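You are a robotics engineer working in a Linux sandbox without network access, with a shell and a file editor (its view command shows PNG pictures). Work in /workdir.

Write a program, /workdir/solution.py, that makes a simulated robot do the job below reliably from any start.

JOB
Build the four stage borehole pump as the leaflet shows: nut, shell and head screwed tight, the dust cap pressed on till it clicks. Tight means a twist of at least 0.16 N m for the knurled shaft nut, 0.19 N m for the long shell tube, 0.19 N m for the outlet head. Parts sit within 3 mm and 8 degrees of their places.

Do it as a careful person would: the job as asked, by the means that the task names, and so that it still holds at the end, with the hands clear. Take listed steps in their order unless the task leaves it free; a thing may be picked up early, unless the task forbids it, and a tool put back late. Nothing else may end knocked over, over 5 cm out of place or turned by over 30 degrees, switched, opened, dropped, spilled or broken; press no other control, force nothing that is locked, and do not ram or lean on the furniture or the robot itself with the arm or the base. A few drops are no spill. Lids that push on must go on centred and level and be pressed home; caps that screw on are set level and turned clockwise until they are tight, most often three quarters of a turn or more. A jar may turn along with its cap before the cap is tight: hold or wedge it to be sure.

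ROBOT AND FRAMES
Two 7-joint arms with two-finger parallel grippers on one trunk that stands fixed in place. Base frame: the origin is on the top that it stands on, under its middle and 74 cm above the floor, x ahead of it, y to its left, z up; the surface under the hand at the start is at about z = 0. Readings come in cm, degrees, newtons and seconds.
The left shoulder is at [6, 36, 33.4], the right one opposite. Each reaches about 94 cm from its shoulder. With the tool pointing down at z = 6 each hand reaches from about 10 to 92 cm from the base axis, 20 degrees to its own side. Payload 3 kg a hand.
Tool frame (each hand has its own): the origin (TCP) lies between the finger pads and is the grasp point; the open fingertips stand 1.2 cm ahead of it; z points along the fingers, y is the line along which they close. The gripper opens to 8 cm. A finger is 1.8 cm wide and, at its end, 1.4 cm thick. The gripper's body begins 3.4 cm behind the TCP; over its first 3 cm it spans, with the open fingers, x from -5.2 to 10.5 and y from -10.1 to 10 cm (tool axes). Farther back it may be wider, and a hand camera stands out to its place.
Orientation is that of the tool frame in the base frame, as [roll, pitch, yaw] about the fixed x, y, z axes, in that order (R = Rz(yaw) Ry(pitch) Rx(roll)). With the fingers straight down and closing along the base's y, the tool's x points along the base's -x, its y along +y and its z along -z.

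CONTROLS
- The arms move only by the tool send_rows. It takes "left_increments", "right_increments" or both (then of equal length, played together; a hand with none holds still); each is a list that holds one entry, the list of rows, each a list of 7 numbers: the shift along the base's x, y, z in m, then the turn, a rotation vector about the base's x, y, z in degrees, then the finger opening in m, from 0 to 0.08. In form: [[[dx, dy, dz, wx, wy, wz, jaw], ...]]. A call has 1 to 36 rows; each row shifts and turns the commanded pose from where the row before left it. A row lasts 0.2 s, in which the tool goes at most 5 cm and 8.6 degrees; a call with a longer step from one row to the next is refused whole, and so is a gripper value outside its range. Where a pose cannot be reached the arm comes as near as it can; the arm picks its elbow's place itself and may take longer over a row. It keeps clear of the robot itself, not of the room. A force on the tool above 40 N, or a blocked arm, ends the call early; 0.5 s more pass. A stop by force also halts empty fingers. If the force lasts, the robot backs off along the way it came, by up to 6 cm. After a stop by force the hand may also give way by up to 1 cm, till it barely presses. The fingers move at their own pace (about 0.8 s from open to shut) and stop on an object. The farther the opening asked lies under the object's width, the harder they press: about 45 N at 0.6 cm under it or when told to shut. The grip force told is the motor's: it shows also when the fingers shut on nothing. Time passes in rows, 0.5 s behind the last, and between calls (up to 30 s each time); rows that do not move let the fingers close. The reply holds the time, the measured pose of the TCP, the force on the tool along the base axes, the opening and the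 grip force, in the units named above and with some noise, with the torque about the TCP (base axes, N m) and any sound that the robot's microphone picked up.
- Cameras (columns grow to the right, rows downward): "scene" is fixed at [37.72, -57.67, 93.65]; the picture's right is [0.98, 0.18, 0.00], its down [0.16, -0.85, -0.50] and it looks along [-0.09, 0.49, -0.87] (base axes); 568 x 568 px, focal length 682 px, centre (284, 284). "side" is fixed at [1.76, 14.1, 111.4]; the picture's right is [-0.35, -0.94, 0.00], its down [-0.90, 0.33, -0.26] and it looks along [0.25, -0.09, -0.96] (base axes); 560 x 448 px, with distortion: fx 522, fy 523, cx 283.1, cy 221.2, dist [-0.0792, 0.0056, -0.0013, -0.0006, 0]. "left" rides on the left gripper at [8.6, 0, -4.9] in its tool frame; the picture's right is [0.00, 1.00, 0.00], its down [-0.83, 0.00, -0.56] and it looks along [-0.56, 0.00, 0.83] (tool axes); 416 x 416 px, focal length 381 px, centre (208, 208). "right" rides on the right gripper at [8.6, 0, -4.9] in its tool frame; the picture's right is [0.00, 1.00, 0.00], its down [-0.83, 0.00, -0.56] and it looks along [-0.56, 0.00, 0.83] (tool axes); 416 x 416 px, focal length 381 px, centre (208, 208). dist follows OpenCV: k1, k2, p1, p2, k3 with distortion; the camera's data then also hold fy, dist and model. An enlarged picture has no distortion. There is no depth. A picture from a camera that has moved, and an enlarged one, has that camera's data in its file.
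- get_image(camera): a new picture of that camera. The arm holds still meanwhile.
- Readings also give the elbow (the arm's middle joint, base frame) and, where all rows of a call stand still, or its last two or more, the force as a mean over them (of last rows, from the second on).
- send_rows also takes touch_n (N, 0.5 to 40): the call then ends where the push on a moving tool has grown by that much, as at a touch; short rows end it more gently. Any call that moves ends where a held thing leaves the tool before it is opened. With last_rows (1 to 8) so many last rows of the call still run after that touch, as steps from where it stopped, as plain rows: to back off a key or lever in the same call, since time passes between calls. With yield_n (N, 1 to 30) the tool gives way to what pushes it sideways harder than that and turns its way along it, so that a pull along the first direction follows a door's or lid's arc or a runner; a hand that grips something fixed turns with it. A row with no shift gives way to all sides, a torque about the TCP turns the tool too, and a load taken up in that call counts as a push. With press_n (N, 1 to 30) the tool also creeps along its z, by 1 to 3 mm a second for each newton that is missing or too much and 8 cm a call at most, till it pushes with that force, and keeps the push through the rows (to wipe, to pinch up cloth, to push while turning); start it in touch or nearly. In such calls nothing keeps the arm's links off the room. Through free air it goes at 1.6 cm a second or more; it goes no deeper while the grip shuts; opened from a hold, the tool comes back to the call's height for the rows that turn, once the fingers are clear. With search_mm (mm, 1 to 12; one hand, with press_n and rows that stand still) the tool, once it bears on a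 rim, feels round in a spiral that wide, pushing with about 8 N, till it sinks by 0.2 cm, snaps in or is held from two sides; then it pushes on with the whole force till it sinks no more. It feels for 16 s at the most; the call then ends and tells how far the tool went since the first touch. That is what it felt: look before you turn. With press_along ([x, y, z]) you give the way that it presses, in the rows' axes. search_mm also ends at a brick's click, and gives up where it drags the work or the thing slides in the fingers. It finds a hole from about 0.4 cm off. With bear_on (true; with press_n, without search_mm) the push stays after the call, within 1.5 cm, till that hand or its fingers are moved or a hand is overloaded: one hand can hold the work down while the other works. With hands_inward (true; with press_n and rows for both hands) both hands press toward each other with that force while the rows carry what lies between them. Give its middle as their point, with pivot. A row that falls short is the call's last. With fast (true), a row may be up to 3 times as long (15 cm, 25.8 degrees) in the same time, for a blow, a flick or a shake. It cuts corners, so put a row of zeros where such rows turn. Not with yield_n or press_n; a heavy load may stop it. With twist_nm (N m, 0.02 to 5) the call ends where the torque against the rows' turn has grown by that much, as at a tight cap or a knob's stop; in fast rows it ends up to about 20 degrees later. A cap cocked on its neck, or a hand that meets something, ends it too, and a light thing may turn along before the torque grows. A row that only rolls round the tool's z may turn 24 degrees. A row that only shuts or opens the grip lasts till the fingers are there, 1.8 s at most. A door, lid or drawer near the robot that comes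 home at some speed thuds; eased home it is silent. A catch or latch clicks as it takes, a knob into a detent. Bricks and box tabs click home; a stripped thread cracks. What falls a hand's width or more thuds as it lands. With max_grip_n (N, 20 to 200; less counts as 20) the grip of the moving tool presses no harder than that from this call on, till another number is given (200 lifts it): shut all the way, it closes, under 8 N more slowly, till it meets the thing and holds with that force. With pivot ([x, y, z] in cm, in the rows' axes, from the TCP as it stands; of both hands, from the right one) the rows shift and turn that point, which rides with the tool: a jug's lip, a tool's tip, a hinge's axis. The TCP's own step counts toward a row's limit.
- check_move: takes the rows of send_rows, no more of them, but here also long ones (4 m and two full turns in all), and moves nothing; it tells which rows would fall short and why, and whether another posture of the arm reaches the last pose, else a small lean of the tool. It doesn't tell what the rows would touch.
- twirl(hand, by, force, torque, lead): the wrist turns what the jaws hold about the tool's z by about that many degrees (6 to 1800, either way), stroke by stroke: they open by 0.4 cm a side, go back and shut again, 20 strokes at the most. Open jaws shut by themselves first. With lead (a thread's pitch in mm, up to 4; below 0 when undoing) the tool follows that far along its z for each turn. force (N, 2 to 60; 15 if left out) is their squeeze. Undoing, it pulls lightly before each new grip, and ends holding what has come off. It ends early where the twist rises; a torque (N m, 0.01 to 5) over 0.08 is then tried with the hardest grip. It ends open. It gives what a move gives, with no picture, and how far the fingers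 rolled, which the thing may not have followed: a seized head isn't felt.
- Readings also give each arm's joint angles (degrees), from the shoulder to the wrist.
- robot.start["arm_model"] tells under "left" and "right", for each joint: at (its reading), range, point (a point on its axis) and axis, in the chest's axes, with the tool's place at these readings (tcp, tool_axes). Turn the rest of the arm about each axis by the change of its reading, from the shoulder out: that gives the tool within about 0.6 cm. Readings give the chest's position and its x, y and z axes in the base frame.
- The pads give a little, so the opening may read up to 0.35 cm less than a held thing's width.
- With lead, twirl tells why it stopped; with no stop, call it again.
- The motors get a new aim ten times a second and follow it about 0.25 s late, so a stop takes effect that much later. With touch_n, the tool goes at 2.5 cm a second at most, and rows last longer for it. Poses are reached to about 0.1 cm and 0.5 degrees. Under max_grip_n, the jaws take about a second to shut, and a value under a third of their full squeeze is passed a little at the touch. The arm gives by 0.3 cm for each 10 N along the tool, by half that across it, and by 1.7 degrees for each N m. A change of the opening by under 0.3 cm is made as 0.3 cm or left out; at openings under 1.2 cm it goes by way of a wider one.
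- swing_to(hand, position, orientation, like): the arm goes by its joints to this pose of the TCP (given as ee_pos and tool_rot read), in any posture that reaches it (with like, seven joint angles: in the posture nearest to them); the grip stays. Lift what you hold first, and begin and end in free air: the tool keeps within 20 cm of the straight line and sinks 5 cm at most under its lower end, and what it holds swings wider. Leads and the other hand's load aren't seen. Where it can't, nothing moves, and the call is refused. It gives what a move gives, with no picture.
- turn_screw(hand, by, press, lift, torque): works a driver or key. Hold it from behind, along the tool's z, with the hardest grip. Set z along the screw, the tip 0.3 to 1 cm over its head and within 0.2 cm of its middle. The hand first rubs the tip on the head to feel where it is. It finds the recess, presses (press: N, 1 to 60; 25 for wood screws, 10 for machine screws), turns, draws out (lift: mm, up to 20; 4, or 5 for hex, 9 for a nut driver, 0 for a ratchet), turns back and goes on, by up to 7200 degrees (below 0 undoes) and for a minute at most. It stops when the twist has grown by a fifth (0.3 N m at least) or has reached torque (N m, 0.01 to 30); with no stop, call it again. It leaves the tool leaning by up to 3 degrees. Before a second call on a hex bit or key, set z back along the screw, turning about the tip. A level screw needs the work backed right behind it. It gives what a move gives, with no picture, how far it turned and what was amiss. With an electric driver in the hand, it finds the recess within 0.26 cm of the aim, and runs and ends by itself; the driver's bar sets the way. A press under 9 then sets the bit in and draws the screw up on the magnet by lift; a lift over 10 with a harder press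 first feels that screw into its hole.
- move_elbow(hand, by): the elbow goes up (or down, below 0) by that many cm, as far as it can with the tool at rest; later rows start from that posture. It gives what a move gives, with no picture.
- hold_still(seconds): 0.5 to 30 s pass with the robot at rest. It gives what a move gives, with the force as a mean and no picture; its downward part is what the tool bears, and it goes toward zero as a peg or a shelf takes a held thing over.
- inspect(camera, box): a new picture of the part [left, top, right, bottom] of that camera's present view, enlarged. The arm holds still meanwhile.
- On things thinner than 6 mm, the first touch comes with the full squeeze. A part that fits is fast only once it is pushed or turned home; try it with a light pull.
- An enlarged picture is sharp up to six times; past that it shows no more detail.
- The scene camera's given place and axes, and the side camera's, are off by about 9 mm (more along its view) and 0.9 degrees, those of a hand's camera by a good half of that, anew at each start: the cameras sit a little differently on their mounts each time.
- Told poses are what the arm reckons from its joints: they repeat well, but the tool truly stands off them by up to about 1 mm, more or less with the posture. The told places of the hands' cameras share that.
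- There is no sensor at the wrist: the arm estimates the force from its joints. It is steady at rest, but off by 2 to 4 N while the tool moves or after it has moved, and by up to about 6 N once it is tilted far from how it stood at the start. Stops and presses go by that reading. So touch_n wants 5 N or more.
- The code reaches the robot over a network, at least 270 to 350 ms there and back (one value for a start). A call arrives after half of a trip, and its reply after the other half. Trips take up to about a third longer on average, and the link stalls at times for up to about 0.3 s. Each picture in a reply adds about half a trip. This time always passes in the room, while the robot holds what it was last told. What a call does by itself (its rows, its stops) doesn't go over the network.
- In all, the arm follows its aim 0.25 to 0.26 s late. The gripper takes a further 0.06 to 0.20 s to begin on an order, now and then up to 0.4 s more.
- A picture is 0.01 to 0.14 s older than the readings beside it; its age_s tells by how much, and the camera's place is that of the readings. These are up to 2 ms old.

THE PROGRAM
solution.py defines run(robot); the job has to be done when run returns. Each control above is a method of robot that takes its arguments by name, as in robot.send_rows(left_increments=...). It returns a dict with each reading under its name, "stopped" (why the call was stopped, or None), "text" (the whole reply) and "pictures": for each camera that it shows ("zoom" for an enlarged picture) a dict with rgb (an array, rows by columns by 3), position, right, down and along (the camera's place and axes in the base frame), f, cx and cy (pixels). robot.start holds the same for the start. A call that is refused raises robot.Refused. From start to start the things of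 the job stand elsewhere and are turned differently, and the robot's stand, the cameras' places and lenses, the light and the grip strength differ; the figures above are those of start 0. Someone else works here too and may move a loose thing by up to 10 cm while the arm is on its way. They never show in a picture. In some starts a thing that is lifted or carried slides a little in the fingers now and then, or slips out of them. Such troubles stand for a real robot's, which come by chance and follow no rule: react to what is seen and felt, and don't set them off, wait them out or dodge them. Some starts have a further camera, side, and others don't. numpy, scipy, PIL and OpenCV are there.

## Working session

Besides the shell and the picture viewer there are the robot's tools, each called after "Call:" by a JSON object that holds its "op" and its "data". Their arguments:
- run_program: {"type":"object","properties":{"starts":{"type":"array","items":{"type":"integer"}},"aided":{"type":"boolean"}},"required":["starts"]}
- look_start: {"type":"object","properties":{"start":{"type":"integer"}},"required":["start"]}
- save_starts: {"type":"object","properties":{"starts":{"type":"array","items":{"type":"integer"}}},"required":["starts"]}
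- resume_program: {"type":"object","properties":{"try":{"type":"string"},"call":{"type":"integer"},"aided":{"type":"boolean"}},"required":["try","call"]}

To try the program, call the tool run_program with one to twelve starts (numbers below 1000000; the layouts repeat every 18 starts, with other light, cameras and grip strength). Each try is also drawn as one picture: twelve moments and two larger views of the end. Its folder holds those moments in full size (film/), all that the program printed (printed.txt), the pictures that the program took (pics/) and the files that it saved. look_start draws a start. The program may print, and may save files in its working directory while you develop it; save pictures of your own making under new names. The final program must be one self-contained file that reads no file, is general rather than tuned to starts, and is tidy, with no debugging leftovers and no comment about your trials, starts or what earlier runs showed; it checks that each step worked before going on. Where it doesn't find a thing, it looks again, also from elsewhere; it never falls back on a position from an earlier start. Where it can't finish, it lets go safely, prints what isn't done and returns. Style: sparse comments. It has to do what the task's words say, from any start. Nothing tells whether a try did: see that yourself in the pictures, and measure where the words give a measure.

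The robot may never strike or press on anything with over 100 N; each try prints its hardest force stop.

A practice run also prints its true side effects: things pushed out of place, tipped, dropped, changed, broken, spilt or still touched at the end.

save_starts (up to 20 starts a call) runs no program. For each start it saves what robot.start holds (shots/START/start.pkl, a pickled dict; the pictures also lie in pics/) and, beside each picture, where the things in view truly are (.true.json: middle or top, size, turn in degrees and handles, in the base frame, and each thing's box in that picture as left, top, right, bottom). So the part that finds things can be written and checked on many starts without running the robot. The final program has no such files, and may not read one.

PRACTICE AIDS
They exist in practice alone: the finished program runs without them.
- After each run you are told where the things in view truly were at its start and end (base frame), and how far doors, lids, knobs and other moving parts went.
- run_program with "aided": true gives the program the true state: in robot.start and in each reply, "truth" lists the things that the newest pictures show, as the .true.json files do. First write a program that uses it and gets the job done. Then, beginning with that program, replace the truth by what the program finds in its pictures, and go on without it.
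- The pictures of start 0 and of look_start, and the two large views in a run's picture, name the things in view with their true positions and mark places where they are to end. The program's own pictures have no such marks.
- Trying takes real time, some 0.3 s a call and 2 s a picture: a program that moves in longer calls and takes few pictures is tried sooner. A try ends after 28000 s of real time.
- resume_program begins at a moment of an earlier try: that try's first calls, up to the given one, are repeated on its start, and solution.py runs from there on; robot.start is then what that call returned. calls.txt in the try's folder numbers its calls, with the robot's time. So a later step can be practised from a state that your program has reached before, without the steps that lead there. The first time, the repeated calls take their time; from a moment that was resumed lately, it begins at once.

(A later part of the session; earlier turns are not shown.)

```bash
cd /workdir; ls; ls src runs; wc -l src/*.py *.py; cat src/a_head.py src/b_arm.py src/c_room.py
```

```text
__pycache__
dev.py
fake.py
keep
kin.py
mont.py
pics
runs
shots
show.py
solution.py
src
start0
v
vis.py
xp.py
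runs:
002_start0
003_start0
004_start0
005_start0
006_start0
007_start0
008_start0
009_start0
010_start0
011_start0
012_start0
013_start0
014_start0
015_start0
015_start1
015_start2
015_start3
015_start4
015_start5

src:
a_head.py
b_arm.py
c_room.py
d_fit.py
e_parts.py
f_bot.py
h_eyes.py
   51 src/a_head.py
  138 src/b_arm.py
   65 src/c_room.py
  173 src/d_fit.py
   36 src/e_parts.py
  217 src/f_bot.py
   54 src/h_eyes.py
   47 dev.py
   17 fake.py
   18 kin.py
   16 mont.py
    7 show.py
    7 solution.py
   19 vis.py
  101 xp.py
  966 total
"""Builds the four stage borehole pump. Lengths in cm, angles in degrees, base frame."""
import heapq
import itertools

import cv2
import numpy as np
from scipy import ndimage
from scipy.optimize import least_squares
from scipy.spatial.transform import Rotation

HANDS = ('left', 'right')
UP = np.array([0.0, 0.0, 1.0])


class Trouble(Exception):
    """A step did not work."""


def unit(v):
    return v / np.maximum(np.linalg.norm(v, axis=-1, keepdims=True), 1e-12)


def dot(a, b):
    return (a * b).sum(-1)


def wrap(angle, period=360.0):
    return (angle + period / 2) % period - period / 2


def turn(rotvec):
    return Rotation.from_rotvec(np.array(rotvec, float), degrees=True).as_matrix()


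def rotvec(R):
    return Rotation.from_matrix(R).as_rotvec(degrees=True)


def heading(yaw):
    return np.array([np.cos(np.radians(yaw)), np.sin(np.radians(yaw)), 0.0])


def downward(yaw, lean=0.0):
    """Fingers down, the camera looking towards yaw; a positive lean lifts the camera."""
    return turn([0, 0, yaw]) @ turn([0, lean, 0]) @ np.diag([-1.0, 1.0, -1.0])


def yaw_of(R):
    return np.degrees(np.arctan2(-R[0, 1], R[1, 1]))


# ---------------------------------------------------------------- arms and obstacles

JOINT_AXES = np.array([[0, 0, 1], [0, 1, 0], [0, 0, 1], [0, 1, 0], [1, 0, 0], [0, 1, 0], [0, 0, -1]], float)
JOINT_STEPS = np.array([[0, 0, 0], [0, 0, 0], [0, 0, 31.6], [8.25, 0, 0], [38.4, 0, 8.25], [0, 0, 0], [8.8, 0, 0]])
SQUARE = np.array([0, 0, 0, 90, 0, 90, 0.0])
WRIST_TO_TCP = 20.7
# Balls that cover the links in the square posture: link, offset from its joint, radius.
LINK_BALLS = np.array([
    [0, 0, -7, 0, 6], [0, 0, -2, -1, 6.3], [0, 0, -3, -7, 6], [0, 0, 0, -13, 6],
    [1, 0, 7, 0, 6], [1, 0, 2, 1, 6.3], [1, 0, 3, 7, 6], [1, 0, 0, 13, 6], [1, 0, 0, 18, 6],
    [2, 0, 0, -9, 6], [2, 4, 2, -4, 5.8], [2, 8, 5.5, 0, 5.6], [3, 0, -5.5, 0, 5.6], [3, 0, 0, 0, 5.8],
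    [3, 4, -2, 4.5, 5.8], [3, 9.5, 0, 8, 6], [4, -23, 0, 0, 6], [4, -18, 4, 0, 5.2], [4, -13, 8, 0, 4.2],
    [4, -7, 9, 0, 4.2], [4, 0, 7.5, 0, 5.4], [5, 0, 0, 0, 5.6], [5, 4.5, 0, 0, 5.4], [5, 8.8, 0, 4.5, 5.4],
    [5, 8.8, 0, -1, 5], [6, 0, 0, -6.5, 5]])
HAND_BALLS = np.array(
    [[0, y, z, 2.3] for y in np.linspace(-8.2, 8.2, 7) for z in (-5.3, -8.8)]
    + [[0, -7, -12.8, 2.6], [0, 7, -12.8, 2.6], [-3.6, 0, -6.2, 2.7], [9.4, 0, -6.0, 2.2], [6.8, 0, -7.5, 1.2],
       [4.4, 0, -8.6, 1.4]])


def hand_balls(opening, load=None):
    """Balls in the tool frame that cover the hand, its fingers and what it holds."""
    fingers = [[x, side * (opening / 2 + y), z, r] for side in (-1, 1)
               for x, y, z, r in ((-0.3, 0.7, 0.45, 0.8), (0.3, 0.7, 0.45, 0.8), (0, 1.1, -0.9, 1.2), (0, 1.6, -2.4, 1.3))]
    return np.vstack([HAND_BALLS, fingers] + ([load] if load is not None else []))


def ball_gaps(a, b):
    """Least gap between the balls a (..., n, 4) and b (m, 4), for each ball of a."""
    squares = dot(a[..., :3], a[..., :3])[..., None] + dot(b[:, :3], b[:, :3]) - 2 * a[..., :3] @ b[:, :3].T
    return (np.sqrt(np.maximum(squares, 0)) - b[:, 3]).min(-1) - a[..., 3]


def box_gaps(balls, low, high):
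    outside = np.maximum(np.subtract(low, balls[..., :3]), balls[..., :3] - high)
    return np.linalg.norm(np.maximum(outside, 0), axis=-1) + np.minimum(outside.max(-1), 0) - balls[..., 3]


def post_gaps(balls, posts):
    """Least gap to upright cylinders (x, y, radius, top)."""
    posts = np.asarray(posts, float)
    side = np.hypot(balls[..., 0, None] - posts[:, 0], balls[..., 1, None] - posts[:, 1]) - posts[:, 2]
    over = balls[..., 2, None] - posts[:, 3]
    gaps = np.hypot(np.maximum(side, 0), np.maximum(over, 0)) + np.minimum(np.maximum(side, over), 0)
    return gaps.min(-1) - balls[..., 3]


def placed(balls, p, R):
    """Tool frame balls at tool poses p (..., 3), R (..., 3, 3)."""
    centres = p[..., None, :] + balls[:, :3] @ np.swapaxes(R, -1, -2)
    return np.concatenate([centres, np.broadcast_to(balls[:, 3:], centres.shape[:-1] + (1,))], -1)


class Arm:
    def __init__(self, start, hand):
        model = start['arm_model'][hand]
        self.shoulder = np.add(model['point'][0], start['chest position'])
        self.low, self.high = np.array(model['range']).T
        mirror = np.sign(model['axis'][0][2])
        self.signs = np.array([mirror, 1, mirror, 1, mirror, 1, mirror])

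    def frames(self, q):
        angles = np.radians(np.asarray(q) * self.signs - SQUARE)
        R = np.broadcast_to(np.eye(3), angles.shape[:-1] + (3, 3))
        p = self.shoulder
        points, turns = [], []
        for i, axis in enumerate(JOINT_AXES):
            K = np.cross(np.eye(3), axis)
            a = angles[..., i, None, None]
            p = p + R @ JOINT_STEPS[i]
            R = R @ (np.eye(3) + np.sin(a) * K + (1 - np.cos(a)) * (K @ K))
            points.append(p)
            turns.append(R)
        return np.stack(points, -2), np.stack(turns, -3)

    def shape(self, q):
        """The tool's place and axes and the links' balls."""
        points, turns = self.frames(q)
        link = LINK_BALLS[:, 0].astype(int)
        centres = points[..., link, :] + dot(turns[..., link, :, :], LINK_BALLS[:, None, 1:4])
        balls = np.concatenate([centres, np.broadcast_to(LINK_BALLS[:, 4:], centres.shape[:-1] + (1,))], -1)
        R = turns[..., 6, :, :] * [-1, 1, -1]
        return points[..., 6, :] + WRIST_TO_TCP * R[..., 2], R, balls

    def slack(self, q):
        return np.minimum(q - self.low, self.high - q).min(-1)

    def postures(self, p, R, step=4.0):
        """All postures that reach a pose, sampled along the last joint."""
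        q7 = np.radians(np.tile(np.arange(-210, 210, step), 2))[:, None]
        branch = np.repeat([1, -1], len(q7) // 2)
        offset = -np.cos(q7) * R[:, 0] + np.sin(q7) * R[:, 1]
        axis6 = np.sin(q7) * R[:, 0] + np.cos(q7) * R[:, 1]
        wrist = p - WRIST_TO_TCP * R[:, 2] - 8.8 * offset - self.shoulder
        upper, fore = np.hypot(31.6, 8.25), np.hypot(38.4, 8.25)
        with np.errstate(invalid='ignore'):
            q4 = np.arccos((dot(wrist, wrist) - upper ** 2 - fore ** 2) / (2 * upper * fore))
            q4 += np.arctan2(8.25, 31.6) + np.arctan2(8.25, 38.4)
            c, s = np.cos(q4)[:, None], np.sin(q4)[:, None]
            along, across = 38.4 + 31.6 * c + 8.25 * s, 8.25 + 31.6 * s - 8.25 * c
            a, b = dot(wrist, offset), wrist @ R[:, 2]
            phi = np.arctan2(b, a) + branch * np.arccos(along[:, 0] / np.hypot(a, b))
            f = np.cos(phi)[:, None] * offset + np.sin(phi)[:, None] * R[:, 2]
            n = (wrist - along * f) / across
            u, m = c * f + s * n, s * f - c * n
            q1, q2 = np.arctan2(u[:, 1], u[:, 0]), np.arccos(u[:, 2])
        axis2 = np.stack([-np.sin(q1), np.cos(q1), 0 * q1], -1)
        axis4 = np.cross(u, m)
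        q3 = np.arctan2(dot(np.cross(axis2, axis4), u), dot(axis2, axis4))
        q5 = np.arctan2(dot(np.cross(axis4, axis6), f), dot(axis4, axis6))
        q = np.degrees(np.stack([q1, q2, q3, q4, q5, np.pi / 2 - phi, q7[:, 0]], -1))
        q = np.vstack([q, q * [1, -1, 1, 1, 1, 1, 1] + [180, 0, 180, 0, 0, 0, 0]])
        q[:, :6] = wrap(q[:, :6])
        q *= self.signs
        return q[self.slack(q) > 3]

    def follow(self, q, p, R, step=2.0):
        """Postures on a straight way of the tool, with the least joint motion; None if out of reach."""
        p0, R0, _ = self.shape(q)
        swing = rotvec(R @ R0.T)
        count = int(max(np.linalg.norm(p - p0) / step, np.linalg.norm(swing) / (4 * step))) + 1
        way = [np.array(q, float)]
        for t in np.linspace(0, 1, count + 1)[1:]:
            q = way[-1]
            for _ in range(2):
                points, turns = self.frames(q)
                tool = turns[6] * [-1, 1, -1]
                tcp = points[6] + WRIST_TO_TCP * tool[:, 2]
                axes = dot(turns, JOINT_AXES[:, None]) * self.signs[:, None]
                J = np.hstack([np.cross(axes, tcp - points), 30 * axes]).T
                miss = np.r_[p0 + t * (p - p0) - tcp, 30 * np.radians(rotvec(turn(t * swing) @ R0 @ tool.T))]
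                q = q + np.degrees(J.T @ np.linalg.solve(J @ J.T + 0.3 * np.eye(6), miss))
            if np.linalg.norm(miss) > 0.6 or self.slack(q) < 1.5:
                return None
            way.append(q)
        return np.array(way)


class Room:
    """What the arms have to keep clear of."""

    def __init__(self, arms):
        self.arms = arms
        self.wall_y = arms['left'].shoulder[1] + 14
        self.wall_x = 72.0
        self.leaflet = (50.0, -35.0, 45.0)
        self.pump = None
        self.things = []
        self.feet = [(arm.shoulder[0], arm.shoulder[1], r, top) for arm in arms.values() for r, top in ((7.4, 6), (6.3, 16))]
        self.feet.append((0, 0, 5.3, 8))
        self.blocks = [((-11, -2.8, 0), (7.5, 2.8, 11))]
        for arm in arms.values():
            x, y, _ = arm.shoulder
            self.blocks += [((x - 16, y - 9.6, 0), (x + 1, y + 9.6, 2.5)), ((x - 14, y - 7.5, 0), (x, y + 7.5, 11))]
        self.mast = np.array([[-1.5 - 0.18 * z, 0, 9 + z, 3.4] for z in range(0, 90, 4)])

    def admit(self, balls):
        """The walls lie beyond what the robot takes up."""
        self.wall_x, self.wall_y = np.maximum((balls[:, :2] + balls[:, 3:]).max(0) + 2, (self.wall_x, self.wall_y))

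    def fixed_gaps(self, balls):
        x, y, z, r = np.moveaxis(balls, -1, 0)
        foot, y0, y1 = self.leaflet
        slope = (foot - x) * np.sin(LEAFLET_SLOPE) + z * np.cos(LEAFLET_SLOPE)
        beside = np.maximum(y0 - y, y - y1)
        face = np.maximum(slope, z - LEAFLET_HEIGHT)
        leaflet = np.hypot(np.maximum(face, 0), np.maximum(beside, 0)) + np.minimum(np.maximum(face, beside), 0)
        gaps = np.minimum.reduce([leaflet, self.wall_y - y, self.wall_x - x, x + 27]) - r
        posts = self.feet + (self.pump or [(40, 4, 15, 20)])
        return np.minimum.reduce([gaps, post_gaps(balls, posts), ball_gaps(balls, self.mast)]
                                 + [box_gaps(balls, *block) for block in self.blocks])

    def loose_gaps(self, balls, skip=None):
        posts = [post for thing in self.things if thing is not skip for post in thing.posts()]
        gaps = np.full(balls.shape[:-1], 8.0)
        low = balls[..., 2] - balls[..., 3] < 14
        if posts and low.any():
            gaps[low] = post_gaps(balls[low], posts)
        return gaps

    def hand_gap(self, balls, skip=None):
        """Clearance of a placed hand; its body has to stay off the bench, and well off the arms' feet."""
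        body = balls[..., :len(HAND_BALLS), :]
        return np.minimum(np.minimum(self.fixed_gaps(balls), self.loose_gaps(balls, skip)).min(-1),
                          np.minimum(body[..., 2] - body[..., 3], post_gaps(body, self.feet[:4]) - 3).min(-1))

    def gap(self, hand, q, tool, other, skip=None):
        """Clearance of the postures q (n, 7), with more asked of the links than of the hand; and that to the other arm."""
        p, R, links = self.arms[hand].shape(q)
        held = placed(tool, p, R)
        free = links[:, 4:]
        around = np.minimum.reduce([self.fixed_gaps(free[:, 3:]).min(-1), self.loose_gaps(free, skip).min(-1),
                                    (free[..., 2] - free[..., 3]).min(-1)])
        around = np.minimum(around, (self.wall_y - links[:, 7:, 1] - links[:, 7:, 3]).min(-1))
        front = np.concatenate([links[:, 19:], held], 1)
        own = np.linalg.norm(front[:, :, None, :3] - links[:, None, :9, :3], axis=-1)
        own = (own - front[:, :, None, 3] - links[:, None, :9, 3]).min((1, 2))
        fore = np.linalg.norm(held[:, :, None, :3] - links[:, None, 16:21, :3], axis=-1)
        fore = (fore - held[:, :, None, 3] - links[:, None, 16:21, 3]).min((1, 2))
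        apart = ball_gaps(np.concatenate([links, held], 1), other).min(-1)
        return np.minimum.reduce([self.hand_gap(held, skip), around - 1, own - 0.5, fore + 1, apart - 2]), apart
```

```bash
cd /workdir; cat src/d_fit.py src/e_parts.py
```

```text
# ---------------------------------------------------------------- fitting shapes to pictures

CAMERA_AT = np.array([8.6, 0.0, -4.9])
CAMERA_AXES = turn([0, -34.2, 0]) @ np.array([[0, -1, 0], [1, 0, 0], [0, 0, 1.0]])
CAMERA_F, CAMERA_MIDDLE = 380.6, 208.0


class Shape:
    """A turned part: closed outlines of (radius, height) and straight edges; at the radius core it is hexagonal."""
    CELL = 0.02

    def __init__(self, *outlines, lines=(), core=0.0):
        self.outlines = [np.array(outline, float) for outline in outlines]
        self.lines = np.array(lines, float).reshape(-1, 2, 3)
        corners = np.vstack(self.outlines)
        self.radius, self.height = corners.max(0)
        self.rims = np.unique(corners[(corners[:, 0] > 0) & (corners[:, 0] != core)].round(3), axis=0)
        pairs = np.vstack([np.hstack([o, np.roll(o, -1, 0)]) for o in self.outlines])
        pairs = pairs[(pairs[:, 0] > 0) & (pairs[:, 0] != core)]
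        self.walls = pairs[(pairs[:, 0] == pairs[:, 2]) & (pairs[:, 3] > pairs[:, 1] + 0.25)]
        mask = np.zeros((int(self.height / self.CELL) + 3, 2 * int(self.radius / self.CELL) + 5), np.uint8)
        self.axis = mask.shape[1] // 2
        for outline, side in itertools.product(self.outlines, (1, -1)):
            cv2.fillPoly(mask, [np.round(outline * [side, 1] / self.CELL + [self.axis, 1]).astype(np.int32)], 1)
        self.solid = cv2.erode(mask, np.ones((3, 3), np.uint8)) > 0

    def blocks(self, points, eye):
        reach = np.r_[np.arange(0.05, 1, 0.05), np.arange(1, 6, 0.1), np.arange(6, 20, 0.25)]
        ray = points[:, None] + reach[:, None] * unit(eye - points)[:, None]
        column = np.round(np.hypot(ray[..., 0], ray[..., 1]) / self.CELL).astype(int) + self.axis
        row = np.round(ray[..., 2] / self.CELL).astype(int) + 1
        rows, columns = self.solid.shape
        return self.solid[np.clip(row, 0, rows - 1), np.minimum(column, columns - 1)].any(1)

    def edges(self, eye, spacing=0.2):
        """Points and directions of the edges that show from eye, all in the part's frame."""
        points, ways = [], []
        for r, z in self.rims:
            a = np.linspace(0, 2 * np.pi, max(16, int(2 * np.pi * r / spacing)), endpoint=False)
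            points.append(np.stack([r * np.cos(a), r * np.sin(a), z + 0 * a], -1))
            ways.append(np.stack([-np.sin(a), np.cos(a), 0 * a], -1))
        lines = list(self.lines)
        away, bearing = np.hypot(eye[0], eye[1]), np.degrees(np.arctan2(eye[1], eye[0]))
        for r, low, _, high in self.walls[self.walls[:, 0] < 0.8 * away]:
            for side in (1, -1):
                foot = r * heading(bearing + side * np.degrees(np.arccos(r / away)))
                lines.append((foot + low * UP, foot + high * UP))
        for a, b in lines:
            count = int(np.linalg.norm(b - a) / spacing) + 1
            points.append(a + (np.arange(count)[:, None] + 0.5) / count * (b - a))
            ways.append(np.tile(unit(b - a), (count, 1)))
        points, ways = np.vstack(points), np.vstack(ways)
        shown = ~self.blocks(points, eye)
        return points[shown], ways[shown]


class Picture:
    """A hand camera's picture; mount is the camera's turn and shift against its told place."""

    def __init__(self, data, mount):
        self.rgb = data['rgb']
        self.tone = np.log(cv2.GaussianBlur(self.rgb.astype(np.float32), (0, 0), 0.9) + 25)
        self.f, self.centre = data['f'], np.array([data['cx'], data['cy']]) - 0.5
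        axes = np.column_stack([data['right'], data['down'], data['along']])
        self.told = np.array(data['position'], float), Rotation.from_matrix(axes).as_matrix()
        self.p, self.R = self.mounted(mount)
        R = self.told[1] @ CAMERA_AXES.T
        self.tool = self.told[0] - R @ CAMERA_AT, R

    def mounted(self, mount):
        p, R = self.told
        return p + R @ mount[3:], R @ turn(mount[:3])

    def pixels(self, seen):
        return self.centre + self.f * seen[..., :2] / np.maximum(seen[..., 2:], 1e-3)

    def project(self, points):
        return self.pixels((points - self.p) @ self.R)

    def ground(self, pixel, z):
        flat = (np.asarray(pixel, float) - self.centre) / self.f
        ray = np.concatenate([flat, np.ones_like(flat[..., :1])], -1) @ self.R.T
        return self.p + ray * (z - self.p[2]) / ray[..., 2:]

    def inside(self, pixels, border=3):
        return ((pixels > border) & (pixels < np.array(self.rgb.shape[1::-1]) - 1 - border)).all(-1)

    def relative(self, p, R, mount=None):
        """A thing's pose in the camera's frame."""
        at, axes = (self.p, self.R) if mount is None else self.mounted(mount)
        return (p - at) @ axes, axes.T @ R

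    def sample(self, pixels, image=None):
        flat = pixels.reshape(len(pixels), -1, 2).astype(np.float32)
        values = cv2.remap(self.tone if image is None else image, flat, None, cv2.INTER_LINEAR, borderMode=cv2.BORDER_REPLICATE)
        return values.reshape(*pixels.shape[:-1], -1)

    def contrast(self, pixels, normals, offsets):
        """How clearly, from 0 to 1, an edge crosses each normal at each offset."""
        along = normals[:, ::-1] * [1, -1]
        line = pixels[:, None] + offsets[:, None] * normals[:, None]

        def band(shift):
            return sum(self.sample(line + shift * normals[:, None] + t * along[:, None]) for t in (-2, 0, 2)) / 3

        across = np.linalg.norm(band(1) - band(-1), axis=-1)
        aside = np.linalg.norm(self.sample(line + 2 * along[:, None]) - self.sample(line - 2 * along[:, None]), axis=-1) / 2
        across = np.maximum(across - aside, 0)
        return across ** 2 / (across ** 2 + 0.12 ** 2), across


class Sight:
    """The edges of a shape in one picture; place(x) is the shape's pose in the camera's frame."""

    def __init__(self, picture, shape, place, hidden=None):
        self.picture, self.shape, self.place, self.hidden = picture, shape, place, hidden

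    def lay_out(self, x):
        p, R = self.place(x)
        self.scale = self.picture.f / np.linalg.norm(p + R[:, 2] * self.shape.height / 2)
        points, ways = self.shape.edges(-p @ R, max(0.12, 7 / self.scale))
        seen = p + points @ R.T
        pixels = self.picture.pixels(seen)
        keep = self.picture.inside(pixels) & (seen[:, 2] > 1)
        if self.hidden:
            keep &= ~self.hidden(seen)
        self.points, self.ways = points[keep], ways[keep]

    def pixels(self, x, lead=0.0):
        p, R = self.place(x)
        return self.picture.pixels(p + (self.points + lead * self.ways) @ R.T)

    def match(self, x, reach):
        """Looks across each edge, about reach cm to either side, for where the picture has it."""
        self.at = self.pixels(x)
        self.normals = unit(self.pixels(x, 0.01) - self.at)[:, ::-1] * [1, -1]
        self.spread = max(reach * self.scale, 1.0)
        self.offset = self.weight = self.support = np.zeros(0)
        if len(self.at):
            offsets = np.arange(-int(2.5 * self.spread) - 1, int(2.5 * self.spread) + 2, 1.0)
            clear, raw = self.picture.contrast(self.at, self.normals, offsets)
            left, middle, right = raw[:, :-2], raw[:, 1:-1], raw[:, 2:]
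            peak = offsets[1:-1] + np.clip((right - left) / (2 * np.maximum(2 * middle - left - right, 1e-6)), -0.5, 0.5)
            odds = clear[:, 1:-1] * (middle >= left) * (middle > right) * np.exp(-0.5 * (peak / self.spread) ** 2)
            self.support = odds.max(1)
            self.offset = (odds ** 2 * peak).sum(1) / ((odds ** 2).sum(1) + 1e-9)
            self.weight = np.sqrt(self.support / (self.support + 0.3))

    def misses(self, x):
        return self.weight * (dot(self.pixels(x) - self.at, self.normals) - self.offset) / (1.5 * self.spread)


def fit(sights, x, leeway, reaches=(0.2, 0.12, 0.07, 0.04, 0.025, 0.02), prior=None):
    """Moves x till the edges match; returns it with the share of the edges that the pictures bear out."""
    x, leeway = np.array(x, float), np.array(leeway, float)
    prior = x.copy() if prior is None else prior

    def misses(v):
        return np.concatenate([sight.misses(v) for sight in sights] + [(v - prior) / leeway])

    for reach in reaches:
        for sight in sights:
            sight.lay_out(x)
        for _ in range(3):
            for sight in sights:
                sight.match(x, reach)
            now = misses(x)
            J = np.column_stack([(misses(x + step) - now) / step.sum() for step in np.diag(leeway * 1e-3)])
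            x -= np.linalg.lstsq(J, now, rcond=None)[0]
    support = np.concatenate([sight.support for sight in sights])
    return x, support.mean() if len(support) > 20 else 0.0


# ---------------------------------------------------------------- the parts

def polygon(radius, z, sides=6, phase=0.0):
    corners = [radius * heading(phase + 360 * i / sides) + z * UP for i in range(sides + 1)]
    return list(zip(corners, corners[1:]))


def ring(inner, outer, low, high):
    return [(inner, low), (outer, low), (outer, high), (inner, high)]


def dish(bore, floor, top):
    return [(bore, 0), (2.0, 0), (2.03, 0.25), (2.46, 0.25), (2.46, top), (2.2, top), (2.1, top - 0.07), (2.1, floor), (bore, floor)]


SEAT, STAGE, SHAFT_TOP, TUBE_LENGTH = 6.73, 2.1, 18.2, 13.4
BASE_OUTLINE = [(0, 0.7), (2.82, 0.7), (2.82, 2.9), (2.46, 2.9), (2.46, 6.9), (2.38, 6.98), (2.18, 6.98), (2.1, 6.9), (2.1, SEAT), (0, SEAT)]
SHAFT_OUTLINE = [(0, SEAT), (0.45, SEAT), (0.45, 15.95), (0.4, 16.03), (0.4, 18.04), (0.3, SHAFT_TOP), (0, SHAFT_TOP)]
PLATE = polygon(5.5 * 2 ** 0.5, 0.7, 4, 45)
BASE = Shape(BASE_OUTLINE, SHAFT_OUTLINE, lines=PLATE, core=0.45)
SHAFT = Shape(SHAFT_OUTLINE, lines=polygon(0.52, 15.87) + [(a, a - 6 * UP) for a, _ in polygon(0.52, 15.87)], core=0.45)
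SHAPES = {
    'sleeve': Shape(ring(2.52, 2.7, 0, 2.79)),
    'bowl': Shape(dish(1.0, 0.5, 1.6)),
    'impeller': Shape([(0.5, 0), (1.84, 0), (1.84, 0.55), (0.8, 0.55), (0.8, 1.76), (0.5, 1.8)], lines=polygon(0.575, 1.8), core=0.5),
    'diffuser': Shape(dish(0.87, 0.75, 1.0)),
    'bearing': Shape([(0.56, 0), (2.0, 0), (2.03, 0.25), (2.35, 0.25), (2.35, 0.51), (1.1, 0.51), (1.1, 1.4), (0.56, 1.4)]),
    'nut': Shape(ring(0.44, 1.23, 0, 1.2)),
    'tube': Shape(ring(2.53, 2.74, 0, TUBE_LENGTH)),
    'head': Shape([(0.88, 0), (2.48, 0), (2.48, 0.8), (2.74, 0.8), (2.74, 1.36), (2.1, 1.36), (2.1, 4.2), (1.46, 4.2), (1.35, 4.1),
                   (1.35, 1.4), (0.88, 1.4)]),
    'valve': Shape([(0, 0), (0.8, 0), (0.8, 0.6), (1.21, 0.6), (1.21, 0.92), (0.6, 0.92), (0.6, 4.19), (0, 4.19)]),
    'cap': Shape([(0, 0), (1.3, 0), (1.3, 0.5), (1.85, 0.5), (1.85, 2.07), (0, 2.07)]),
}
```

```bash
cd /workdir; cat src/f_bot.py src/h_eyes.py
```

```text
# ---------------------------------------------------------------- motion

SWING_APART = 9.5


def strain(arm, q):
    """How awkward postures are."""
    tight = np.maximum(20 - np.minimum(q - arm.low, arm.high - q), 0)
    return (tight ** 2).sum(-1) / 200 + (np.abs(q[..., 2]) + np.abs(q[..., 4])) / 60 + (q[..., 4] / 60) ** 2


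class Body:
    """The robot, its last readings and what it knows of the room."""

    def __init__(self, robot):
        self.robot = robot
        self.last = robot.start
        self.arms = {hand: Arm(robot.start, hand) for hand in HANDS}
        self.room = Room(self.arms)
        self.aim = {hand: self.pose(hand) for hand in HANDS}
        self.jaw = {hand: self.width(hand) for hand in HANDS}
        self.load = dict.fromkeys(HANDS)
        self.stations = {}
        for hand in HANDS:
            p, R, links = self.arms[hand].shape(self.joints(hand))
            self.room.admit(np.vstack([links, placed(hand_balls(8), p, R)]))
        self.parked = {'left': np.array([0, -29, 0, 135, 0, 74, -20.0]), 'right': np.array([-40, -30, 0, 136, 0, 74, 0.0])}

    def pose(self, hand):
        return (np.array(self.last[hand + '_ee_pos']),
                Rotation.from_euler('xyz', self.last[hand + '_tool_rot'], degrees=True).as_matrix())

    def joints(self, hand):
        return np.array(self.last[hand + '_joint angles'])

    def width(self, hand):
        return self.last[hand + '_grip_width']

    def force(self, hand):
        return np.array(self.last[hand + '_contact_force'])

    def call(self, name, **arguments):
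        try:
            self.last = getattr(self.robot, name)(**arguments)
        except self.robot.Refused as refusal:
            raise Trouble(f'{name} was refused: {refusal}') from None
        return self.last

    def rows(self, hand, rows, **options):
        """Plays rows of shift (cm) and turn; returns why they were stopped, or None."""
        for first in range(0, len(rows), 36):
            part = np.array(rows[first:first + 36], float)
            sent = [[*(row[:3] / 100).tolist(), *row[3:].tolist(), min(self.jaw[hand], 8) / 100] for row in part]
            reply = self.call('send_rows', **{hand + '_increments': [sent]}, **options)
            p, R = self.aim[hand]
            for row in part:
                p, R = p + row[:3], turn(row[3:]) @ R
            self.aim[hand] = p, R
            if reply['stopped'] or 'press_n' in options or np.linalg.norm(p - self.pose(hand)[0]) > 1:
                self.aim[hand] = self.pose(hand)
            if reply['stopped']:
                return reply['stopped']
        return None

    def steps(self, hand, p, R=None, step=3.0):
        p0, R0 = self.aim[hand]
        shift, swing = p - p0, np.zeros(3) if R is None else rotvec(R @ R0.T)
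        count = int(max(np.linalg.norm(shift) / step, np.linalg.norm(swing) / 8)) + 1
        return [np.r_[shift, swing] / count] * count

    def line(self, hand, p, R=None, step=3.0, **options):
        return self.rows(hand, self.steps(hand, p, R, step), **options)

    def trim(self, hand, p, R):
        """Works off what the arm lacks of a pose."""
        for _ in range(3):
            at, turned = self.pose(hand)
            if np.linalg.norm(p - at) < 0.045 and np.linalg.norm(rotvec(R @ turned.T)) < 0.35:
                return
            self.line(hand, self.aim[hand][0] + 0.8 * (p - at), turn(0.8 * rotvec(R @ turned.T)) @ self.aim[hand][1])

    def grip(self, hand, opening, **options):
        self.jaw[hand] = opening
        self.rows(hand, [np.zeros(6)], **options)
        return self.width(hand)

    def gaps(self, hand, q, skip=None, opening=None, alone=False):
        """Clearance of postures, overall and to the other arm; alone takes that one as parked."""
        other = HANDS[hand == 'left']
        p, R, links = self.arms[other].shape(self.parked[other] if alone else self.joints(other))
        balls = np.vstack([links, placed(hand_balls(self.width(other), self.load[other]), p, R)])
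        tool = hand_balls(self.width(hand) if opening is None else opening, self.load[hand])
        return self.room.gap(hand, np.atleast_2d(q), tool, balls, skip)

    def postures(self, hand, p, R, need=0.5, **options):
        """Clear postures for a pose, the best first, with their costs."""
        arm = self.arms[hand]
        q = arm.postures(p, R, 2.0)
        q = q[np.argsort(strain(arm, q))[:24]]
        if not len(q):
            return q, np.zeros(0)
        gap, apart = self.gaps(hand, q, **options)
        cost = strain(arm, q) + 0.4 * np.maximum(3 - gap, 0) + 0.1 * np.maximum(SWING_APART - apart, 0)
        order = [i for i in np.argsort(cost) if gap[i] > need]
        return q[order], cost[order]

    def clear(self, hand, q, margin, apart=0.0):
        """Whether a run of postures keeps a margin, of which less is asked near ends that are tight themselves."""
        gap, between = self.gaps(hand, q)
        travel = np.abs(q - q[0]).max(1)
        ends = np.minimum(gap[0] + travel / 30, gap[-1] + (travel[-1] - travel) / 30) - 0.3
        return bool((gap >= np.minimum(margin, ends)).all() and between.min() > apart)

    def clear_swing(self, hand, a, b, margin, shunned):
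        if any(np.abs(end - q).max() < 4 for q in shunned for end in (a, b)):
            return False
        t = np.linspace(0, 1, int(np.abs(b - a).max() / 2.5) + 3)[:, None]
        q = a + t * (b - a)
        p, R, _ = self.arms[hand].shape(q)
        if (np.linalg.norm(p - p[0] - t * (p[-1] - p[0]), axis=1).max() > 16 or p[:, 2].min() < min(p[[0, -1], 2]) - 3
                or R[:, 2, 2].max() > R[[0, -1], 2, 2].max() + 0.25):
            return False
        return self.clear(hand, q, margin, SWING_APART)

    def waypoints(self, hand):
        if hand not in self.stations:
            arm, found = self.arms[hand], []
            for reach, bearing, z, yaw in itertools.product((36, 52), range(-110, 111, 22), (24, 40), (-70, 0, 70)):
                q = arm.postures(arm.shoulder * [1, 1, 0] + reach * heading(bearing) + z * UP, downward(bearing + yaw))
                if len(q):
                    elbow = arm.frames(q)[0][:, 3, 1]
                    found.append(q[np.argmin(strain(arm, q) + 0.3 * np.maximum(elbow - self.room.wall_y + 12, 0))])
            self.stations[hand] = np.array(found)
        return self.stations[hand]

    def escapes(self, hand, q, margin):
        """Postures that a clear straight way joins to q."""
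        arm = self.arms[hand]
        p, R, _ = arm.shape(q)
        out, home = unit((p - arm.shoulder) * [1, 1, 0]), unit(([36, arm.shoulder[1] / 4, 0] - p) * [1, 1, 0])
        shifts = [8 * UP, 16 * UP, 26 * UP, 10 * out + 5 * UP, 14 * out + 18 * UP, -10 * R[:, 2] + 2 * UP]
        shifts += [length * home + rise * UP for length, rise in ((7, 3), (14, 2), (14, 8), (22, 5), (22, 16), (30, 12))]
        ways = [arm.follow(q, p + shift, R) for shift in shifts]
        return [way[-1] for way in ways if way is not None and self.gaps(hand, way[-1])[0][0] > margin
                and self.clear(hand, way, margin)]

    def route(self, hand, goal, margin, shunned):
        """Legs (straight or not, posture) to the goal, by a lazy search over waypoints; None if there is no way."""
        arm, start = self.arms[hand], self.joints(hand)
        way = arm.follow(start, *arm.shape(goal)[:2]) if np.abs(goal - start).max() < 45 else None
        if way is not None and np.abs(way[-1] - goal).max() < 12 and self.clear(hand, way, margin):
            return [(True, goal)]
        if self.clear_swing(hand, start, goal, margin, shunned):
            return [(False, goal)]
        exits, entries = self.escapes(hand, start, margin), self.escapes(hand, goal, margin)
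        stations = self.waypoints(hand)
        nodes = np.vstack([start, goal, *exits, *entries, stations[self.gaps(hand, stations)[0] > margin]])
        straight = {(0, 2 + i) for i in range(len(exits))} | {(2 + len(exits) + i, 1) for i in range(len(entries))}
        cost = np.linalg.norm((nodes[:, None] - nodes) * [1, 1, 0.8, 1, 0.5, 0.5, 0.3], axis=-1) + 20
        usable = np.flatnonzero(self.gaps(hand, nodes)[1] > SWING_APART)
        queue, reached = [(0.0, 0.0, [0])], set()
        for _ in range(600):
            while queue and queue[0][2][-1] in reached:
                heapq.heappop(queue)
            if not queue:
                break
            _, spent, path = heapq.heappop(queue)
            node = path[-1]
            if node and tuple(path[-2:]) not in straight and not self.clear_swing(hand, *nodes[path[-2:]], margin, shunned):
                continue
            if node == 1:
                return [(leg in straight, nodes[leg[1]]) for leg in zip(path, path[1:])]
            reached.add(node)
            for other in {b for a, b in straight if a == node} | set(usable if node in usable else ()):
                total = spent + cost[node, other]
                heapq.heappush(queue, (total + 1.5 * cost[other, 1] * (other != 1), total, path + [int(other)]))
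        return None

    def travel(self, hand, goal):
        shunned = []
        for _ in range(8):
            route = self.route(hand, goal, 2.0, shunned) or self.route(hand, goal, 0.7, shunned)
            for straight, q in route or ():
                p, R, _ = self.arms[hand].shape(q)
                if straight:
                    stopped = self.line(hand, p, R)
                else:
                    angles = Rotation.from_matrix(R).as_euler('xyz', degrees=True)
                    try:
                        reply = self.call('swing_to', hand=hand, position=p.tolist(), orientation=angles.tolist(), like=q.tolist())
                    except Trouble:
                        shunned += [q] + [self.joints(hand)] * (len(shunned) > 0)
                        break
                    stopped = reply['stopped']
                    self.aim[hand] = self.pose(hand) if stopped else (p, R)
                if stopped:
                    raise Trouble(stopped)
            else:
                if route:
                    return
                break
        raise Trouble(f'no clear way for the {hand} arm')

    def go(self, hand, p, R, need=0.5):
        q, _ = self.postures(hand, np.asarray(p, float), R, need)
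        if not len(q):
            raise Trouble(f'the {hand} hand cannot get to {np.round(p)}')
        self.travel(hand, q[0])

    def park(self, hand):
        if np.abs(self.joints(hand) - self.parked[hand]).max() > 12:
            self.travel(hand, self.parked[hand])

    def use(self, hand):
        self.park(HANDS[hand == 'left'])


# ---------------------------------------------------------------- looking

SURVEY = [('right', 42, -14), ('right', 44, -42), ('right', 16, -44), ('right', 10, -14), ('right', 12, 14),
          ('left', 42, 14), ('left', 44, 42), ('left', 22, 42)]


def view_pose(target, bearing, elevation, distance):
    """The tool pose whose camera looks at the target."""
    R = downward(bearing, elevation - 55.8)
    return target - R @ (CAMERA_AT + distance * CAMERA_AXES[:, 2]), R


class Eyes(Body):
    def __init__(self, robot):
        super().__init__(robot)
        self.mount = {hand: np.zeros(6) for hand in HANDS}

    def snap(self, hand, around=None, half=None):
        """A picture from a hand's camera, enlarged round a point if one is given."""
        self.call('hold_still', seconds=0.5)
        p, R = self.pose(hand)
        if around is None:
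            reply = self.robot.get_image(camera=hand)
        else:
            seen = (around - p - R @ CAMERA_AT) @ R @ CAMERA_AXES
            size = np.clip(CAMERA_F * half / seen[2], 36, CAMERA_MIDDLE)
            u, v = np.clip(CAMERA_MIDDLE + CAMERA_F * seen[:2] / seen[2], size, 2 * CAMERA_MIDDLE - size)
            reply = self.robot.inspect(camera=hand, box=[int(c) for c in (u - size, v - size, u + size, v + size)])
        picture = Picture(next(iter(reply['pictures'].values())), self.mount[hand])
        picture.hand, picture.width, picture.drift = hand, self.width(hand), p - picture.tool[0]
        return picture

    def vantage(self, hand, target, distance, elevations, bearings=range(0, 360, 30)):
        """Goes to the handiest pose from which the camera has a free view of the target."""
        arm, other = self.arms[hand], HANDS[hand == 'left']
        blockers = np.vstack([self.arms[other].shape(self.parked[other])[2], self.room.mast])
        best = None
        for (rank, elevation), bearing in itertools.product(enumerate(elevations), bearings):
            p, R = view_pose(target, bearing, elevation, distance)
            if best and 0.5 * rank > best[0] or self.room.hand_gap(placed(hand_balls(8), p, R)) < 1.5:
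                continue
            q, cost = self.postures(hand, p, R, 1.0, alone=True)
            if len(q):
                ray = np.linspace(np.r_[p + R @ CAMERA_AT, 0], np.r_[target, 0], 12)[2:]
                free = min(ball_gaps(ray, np.vstack([blockers, arm.shape(q[0])[2][:21]])).min(), 6)
                cost = cost[0] + 0.5 * rank + 0.3 * (6 - free) + np.abs(q[0] - self.joints(hand)).max() / 100
                if best is None or cost < best[0]:
                    best = cost, q[0]
        if best is None:
            raise Trouble(f'the {hand} camera has no view of {np.round(target)}')
        self.use(hand)
        self.travel(hand, best[1])
```

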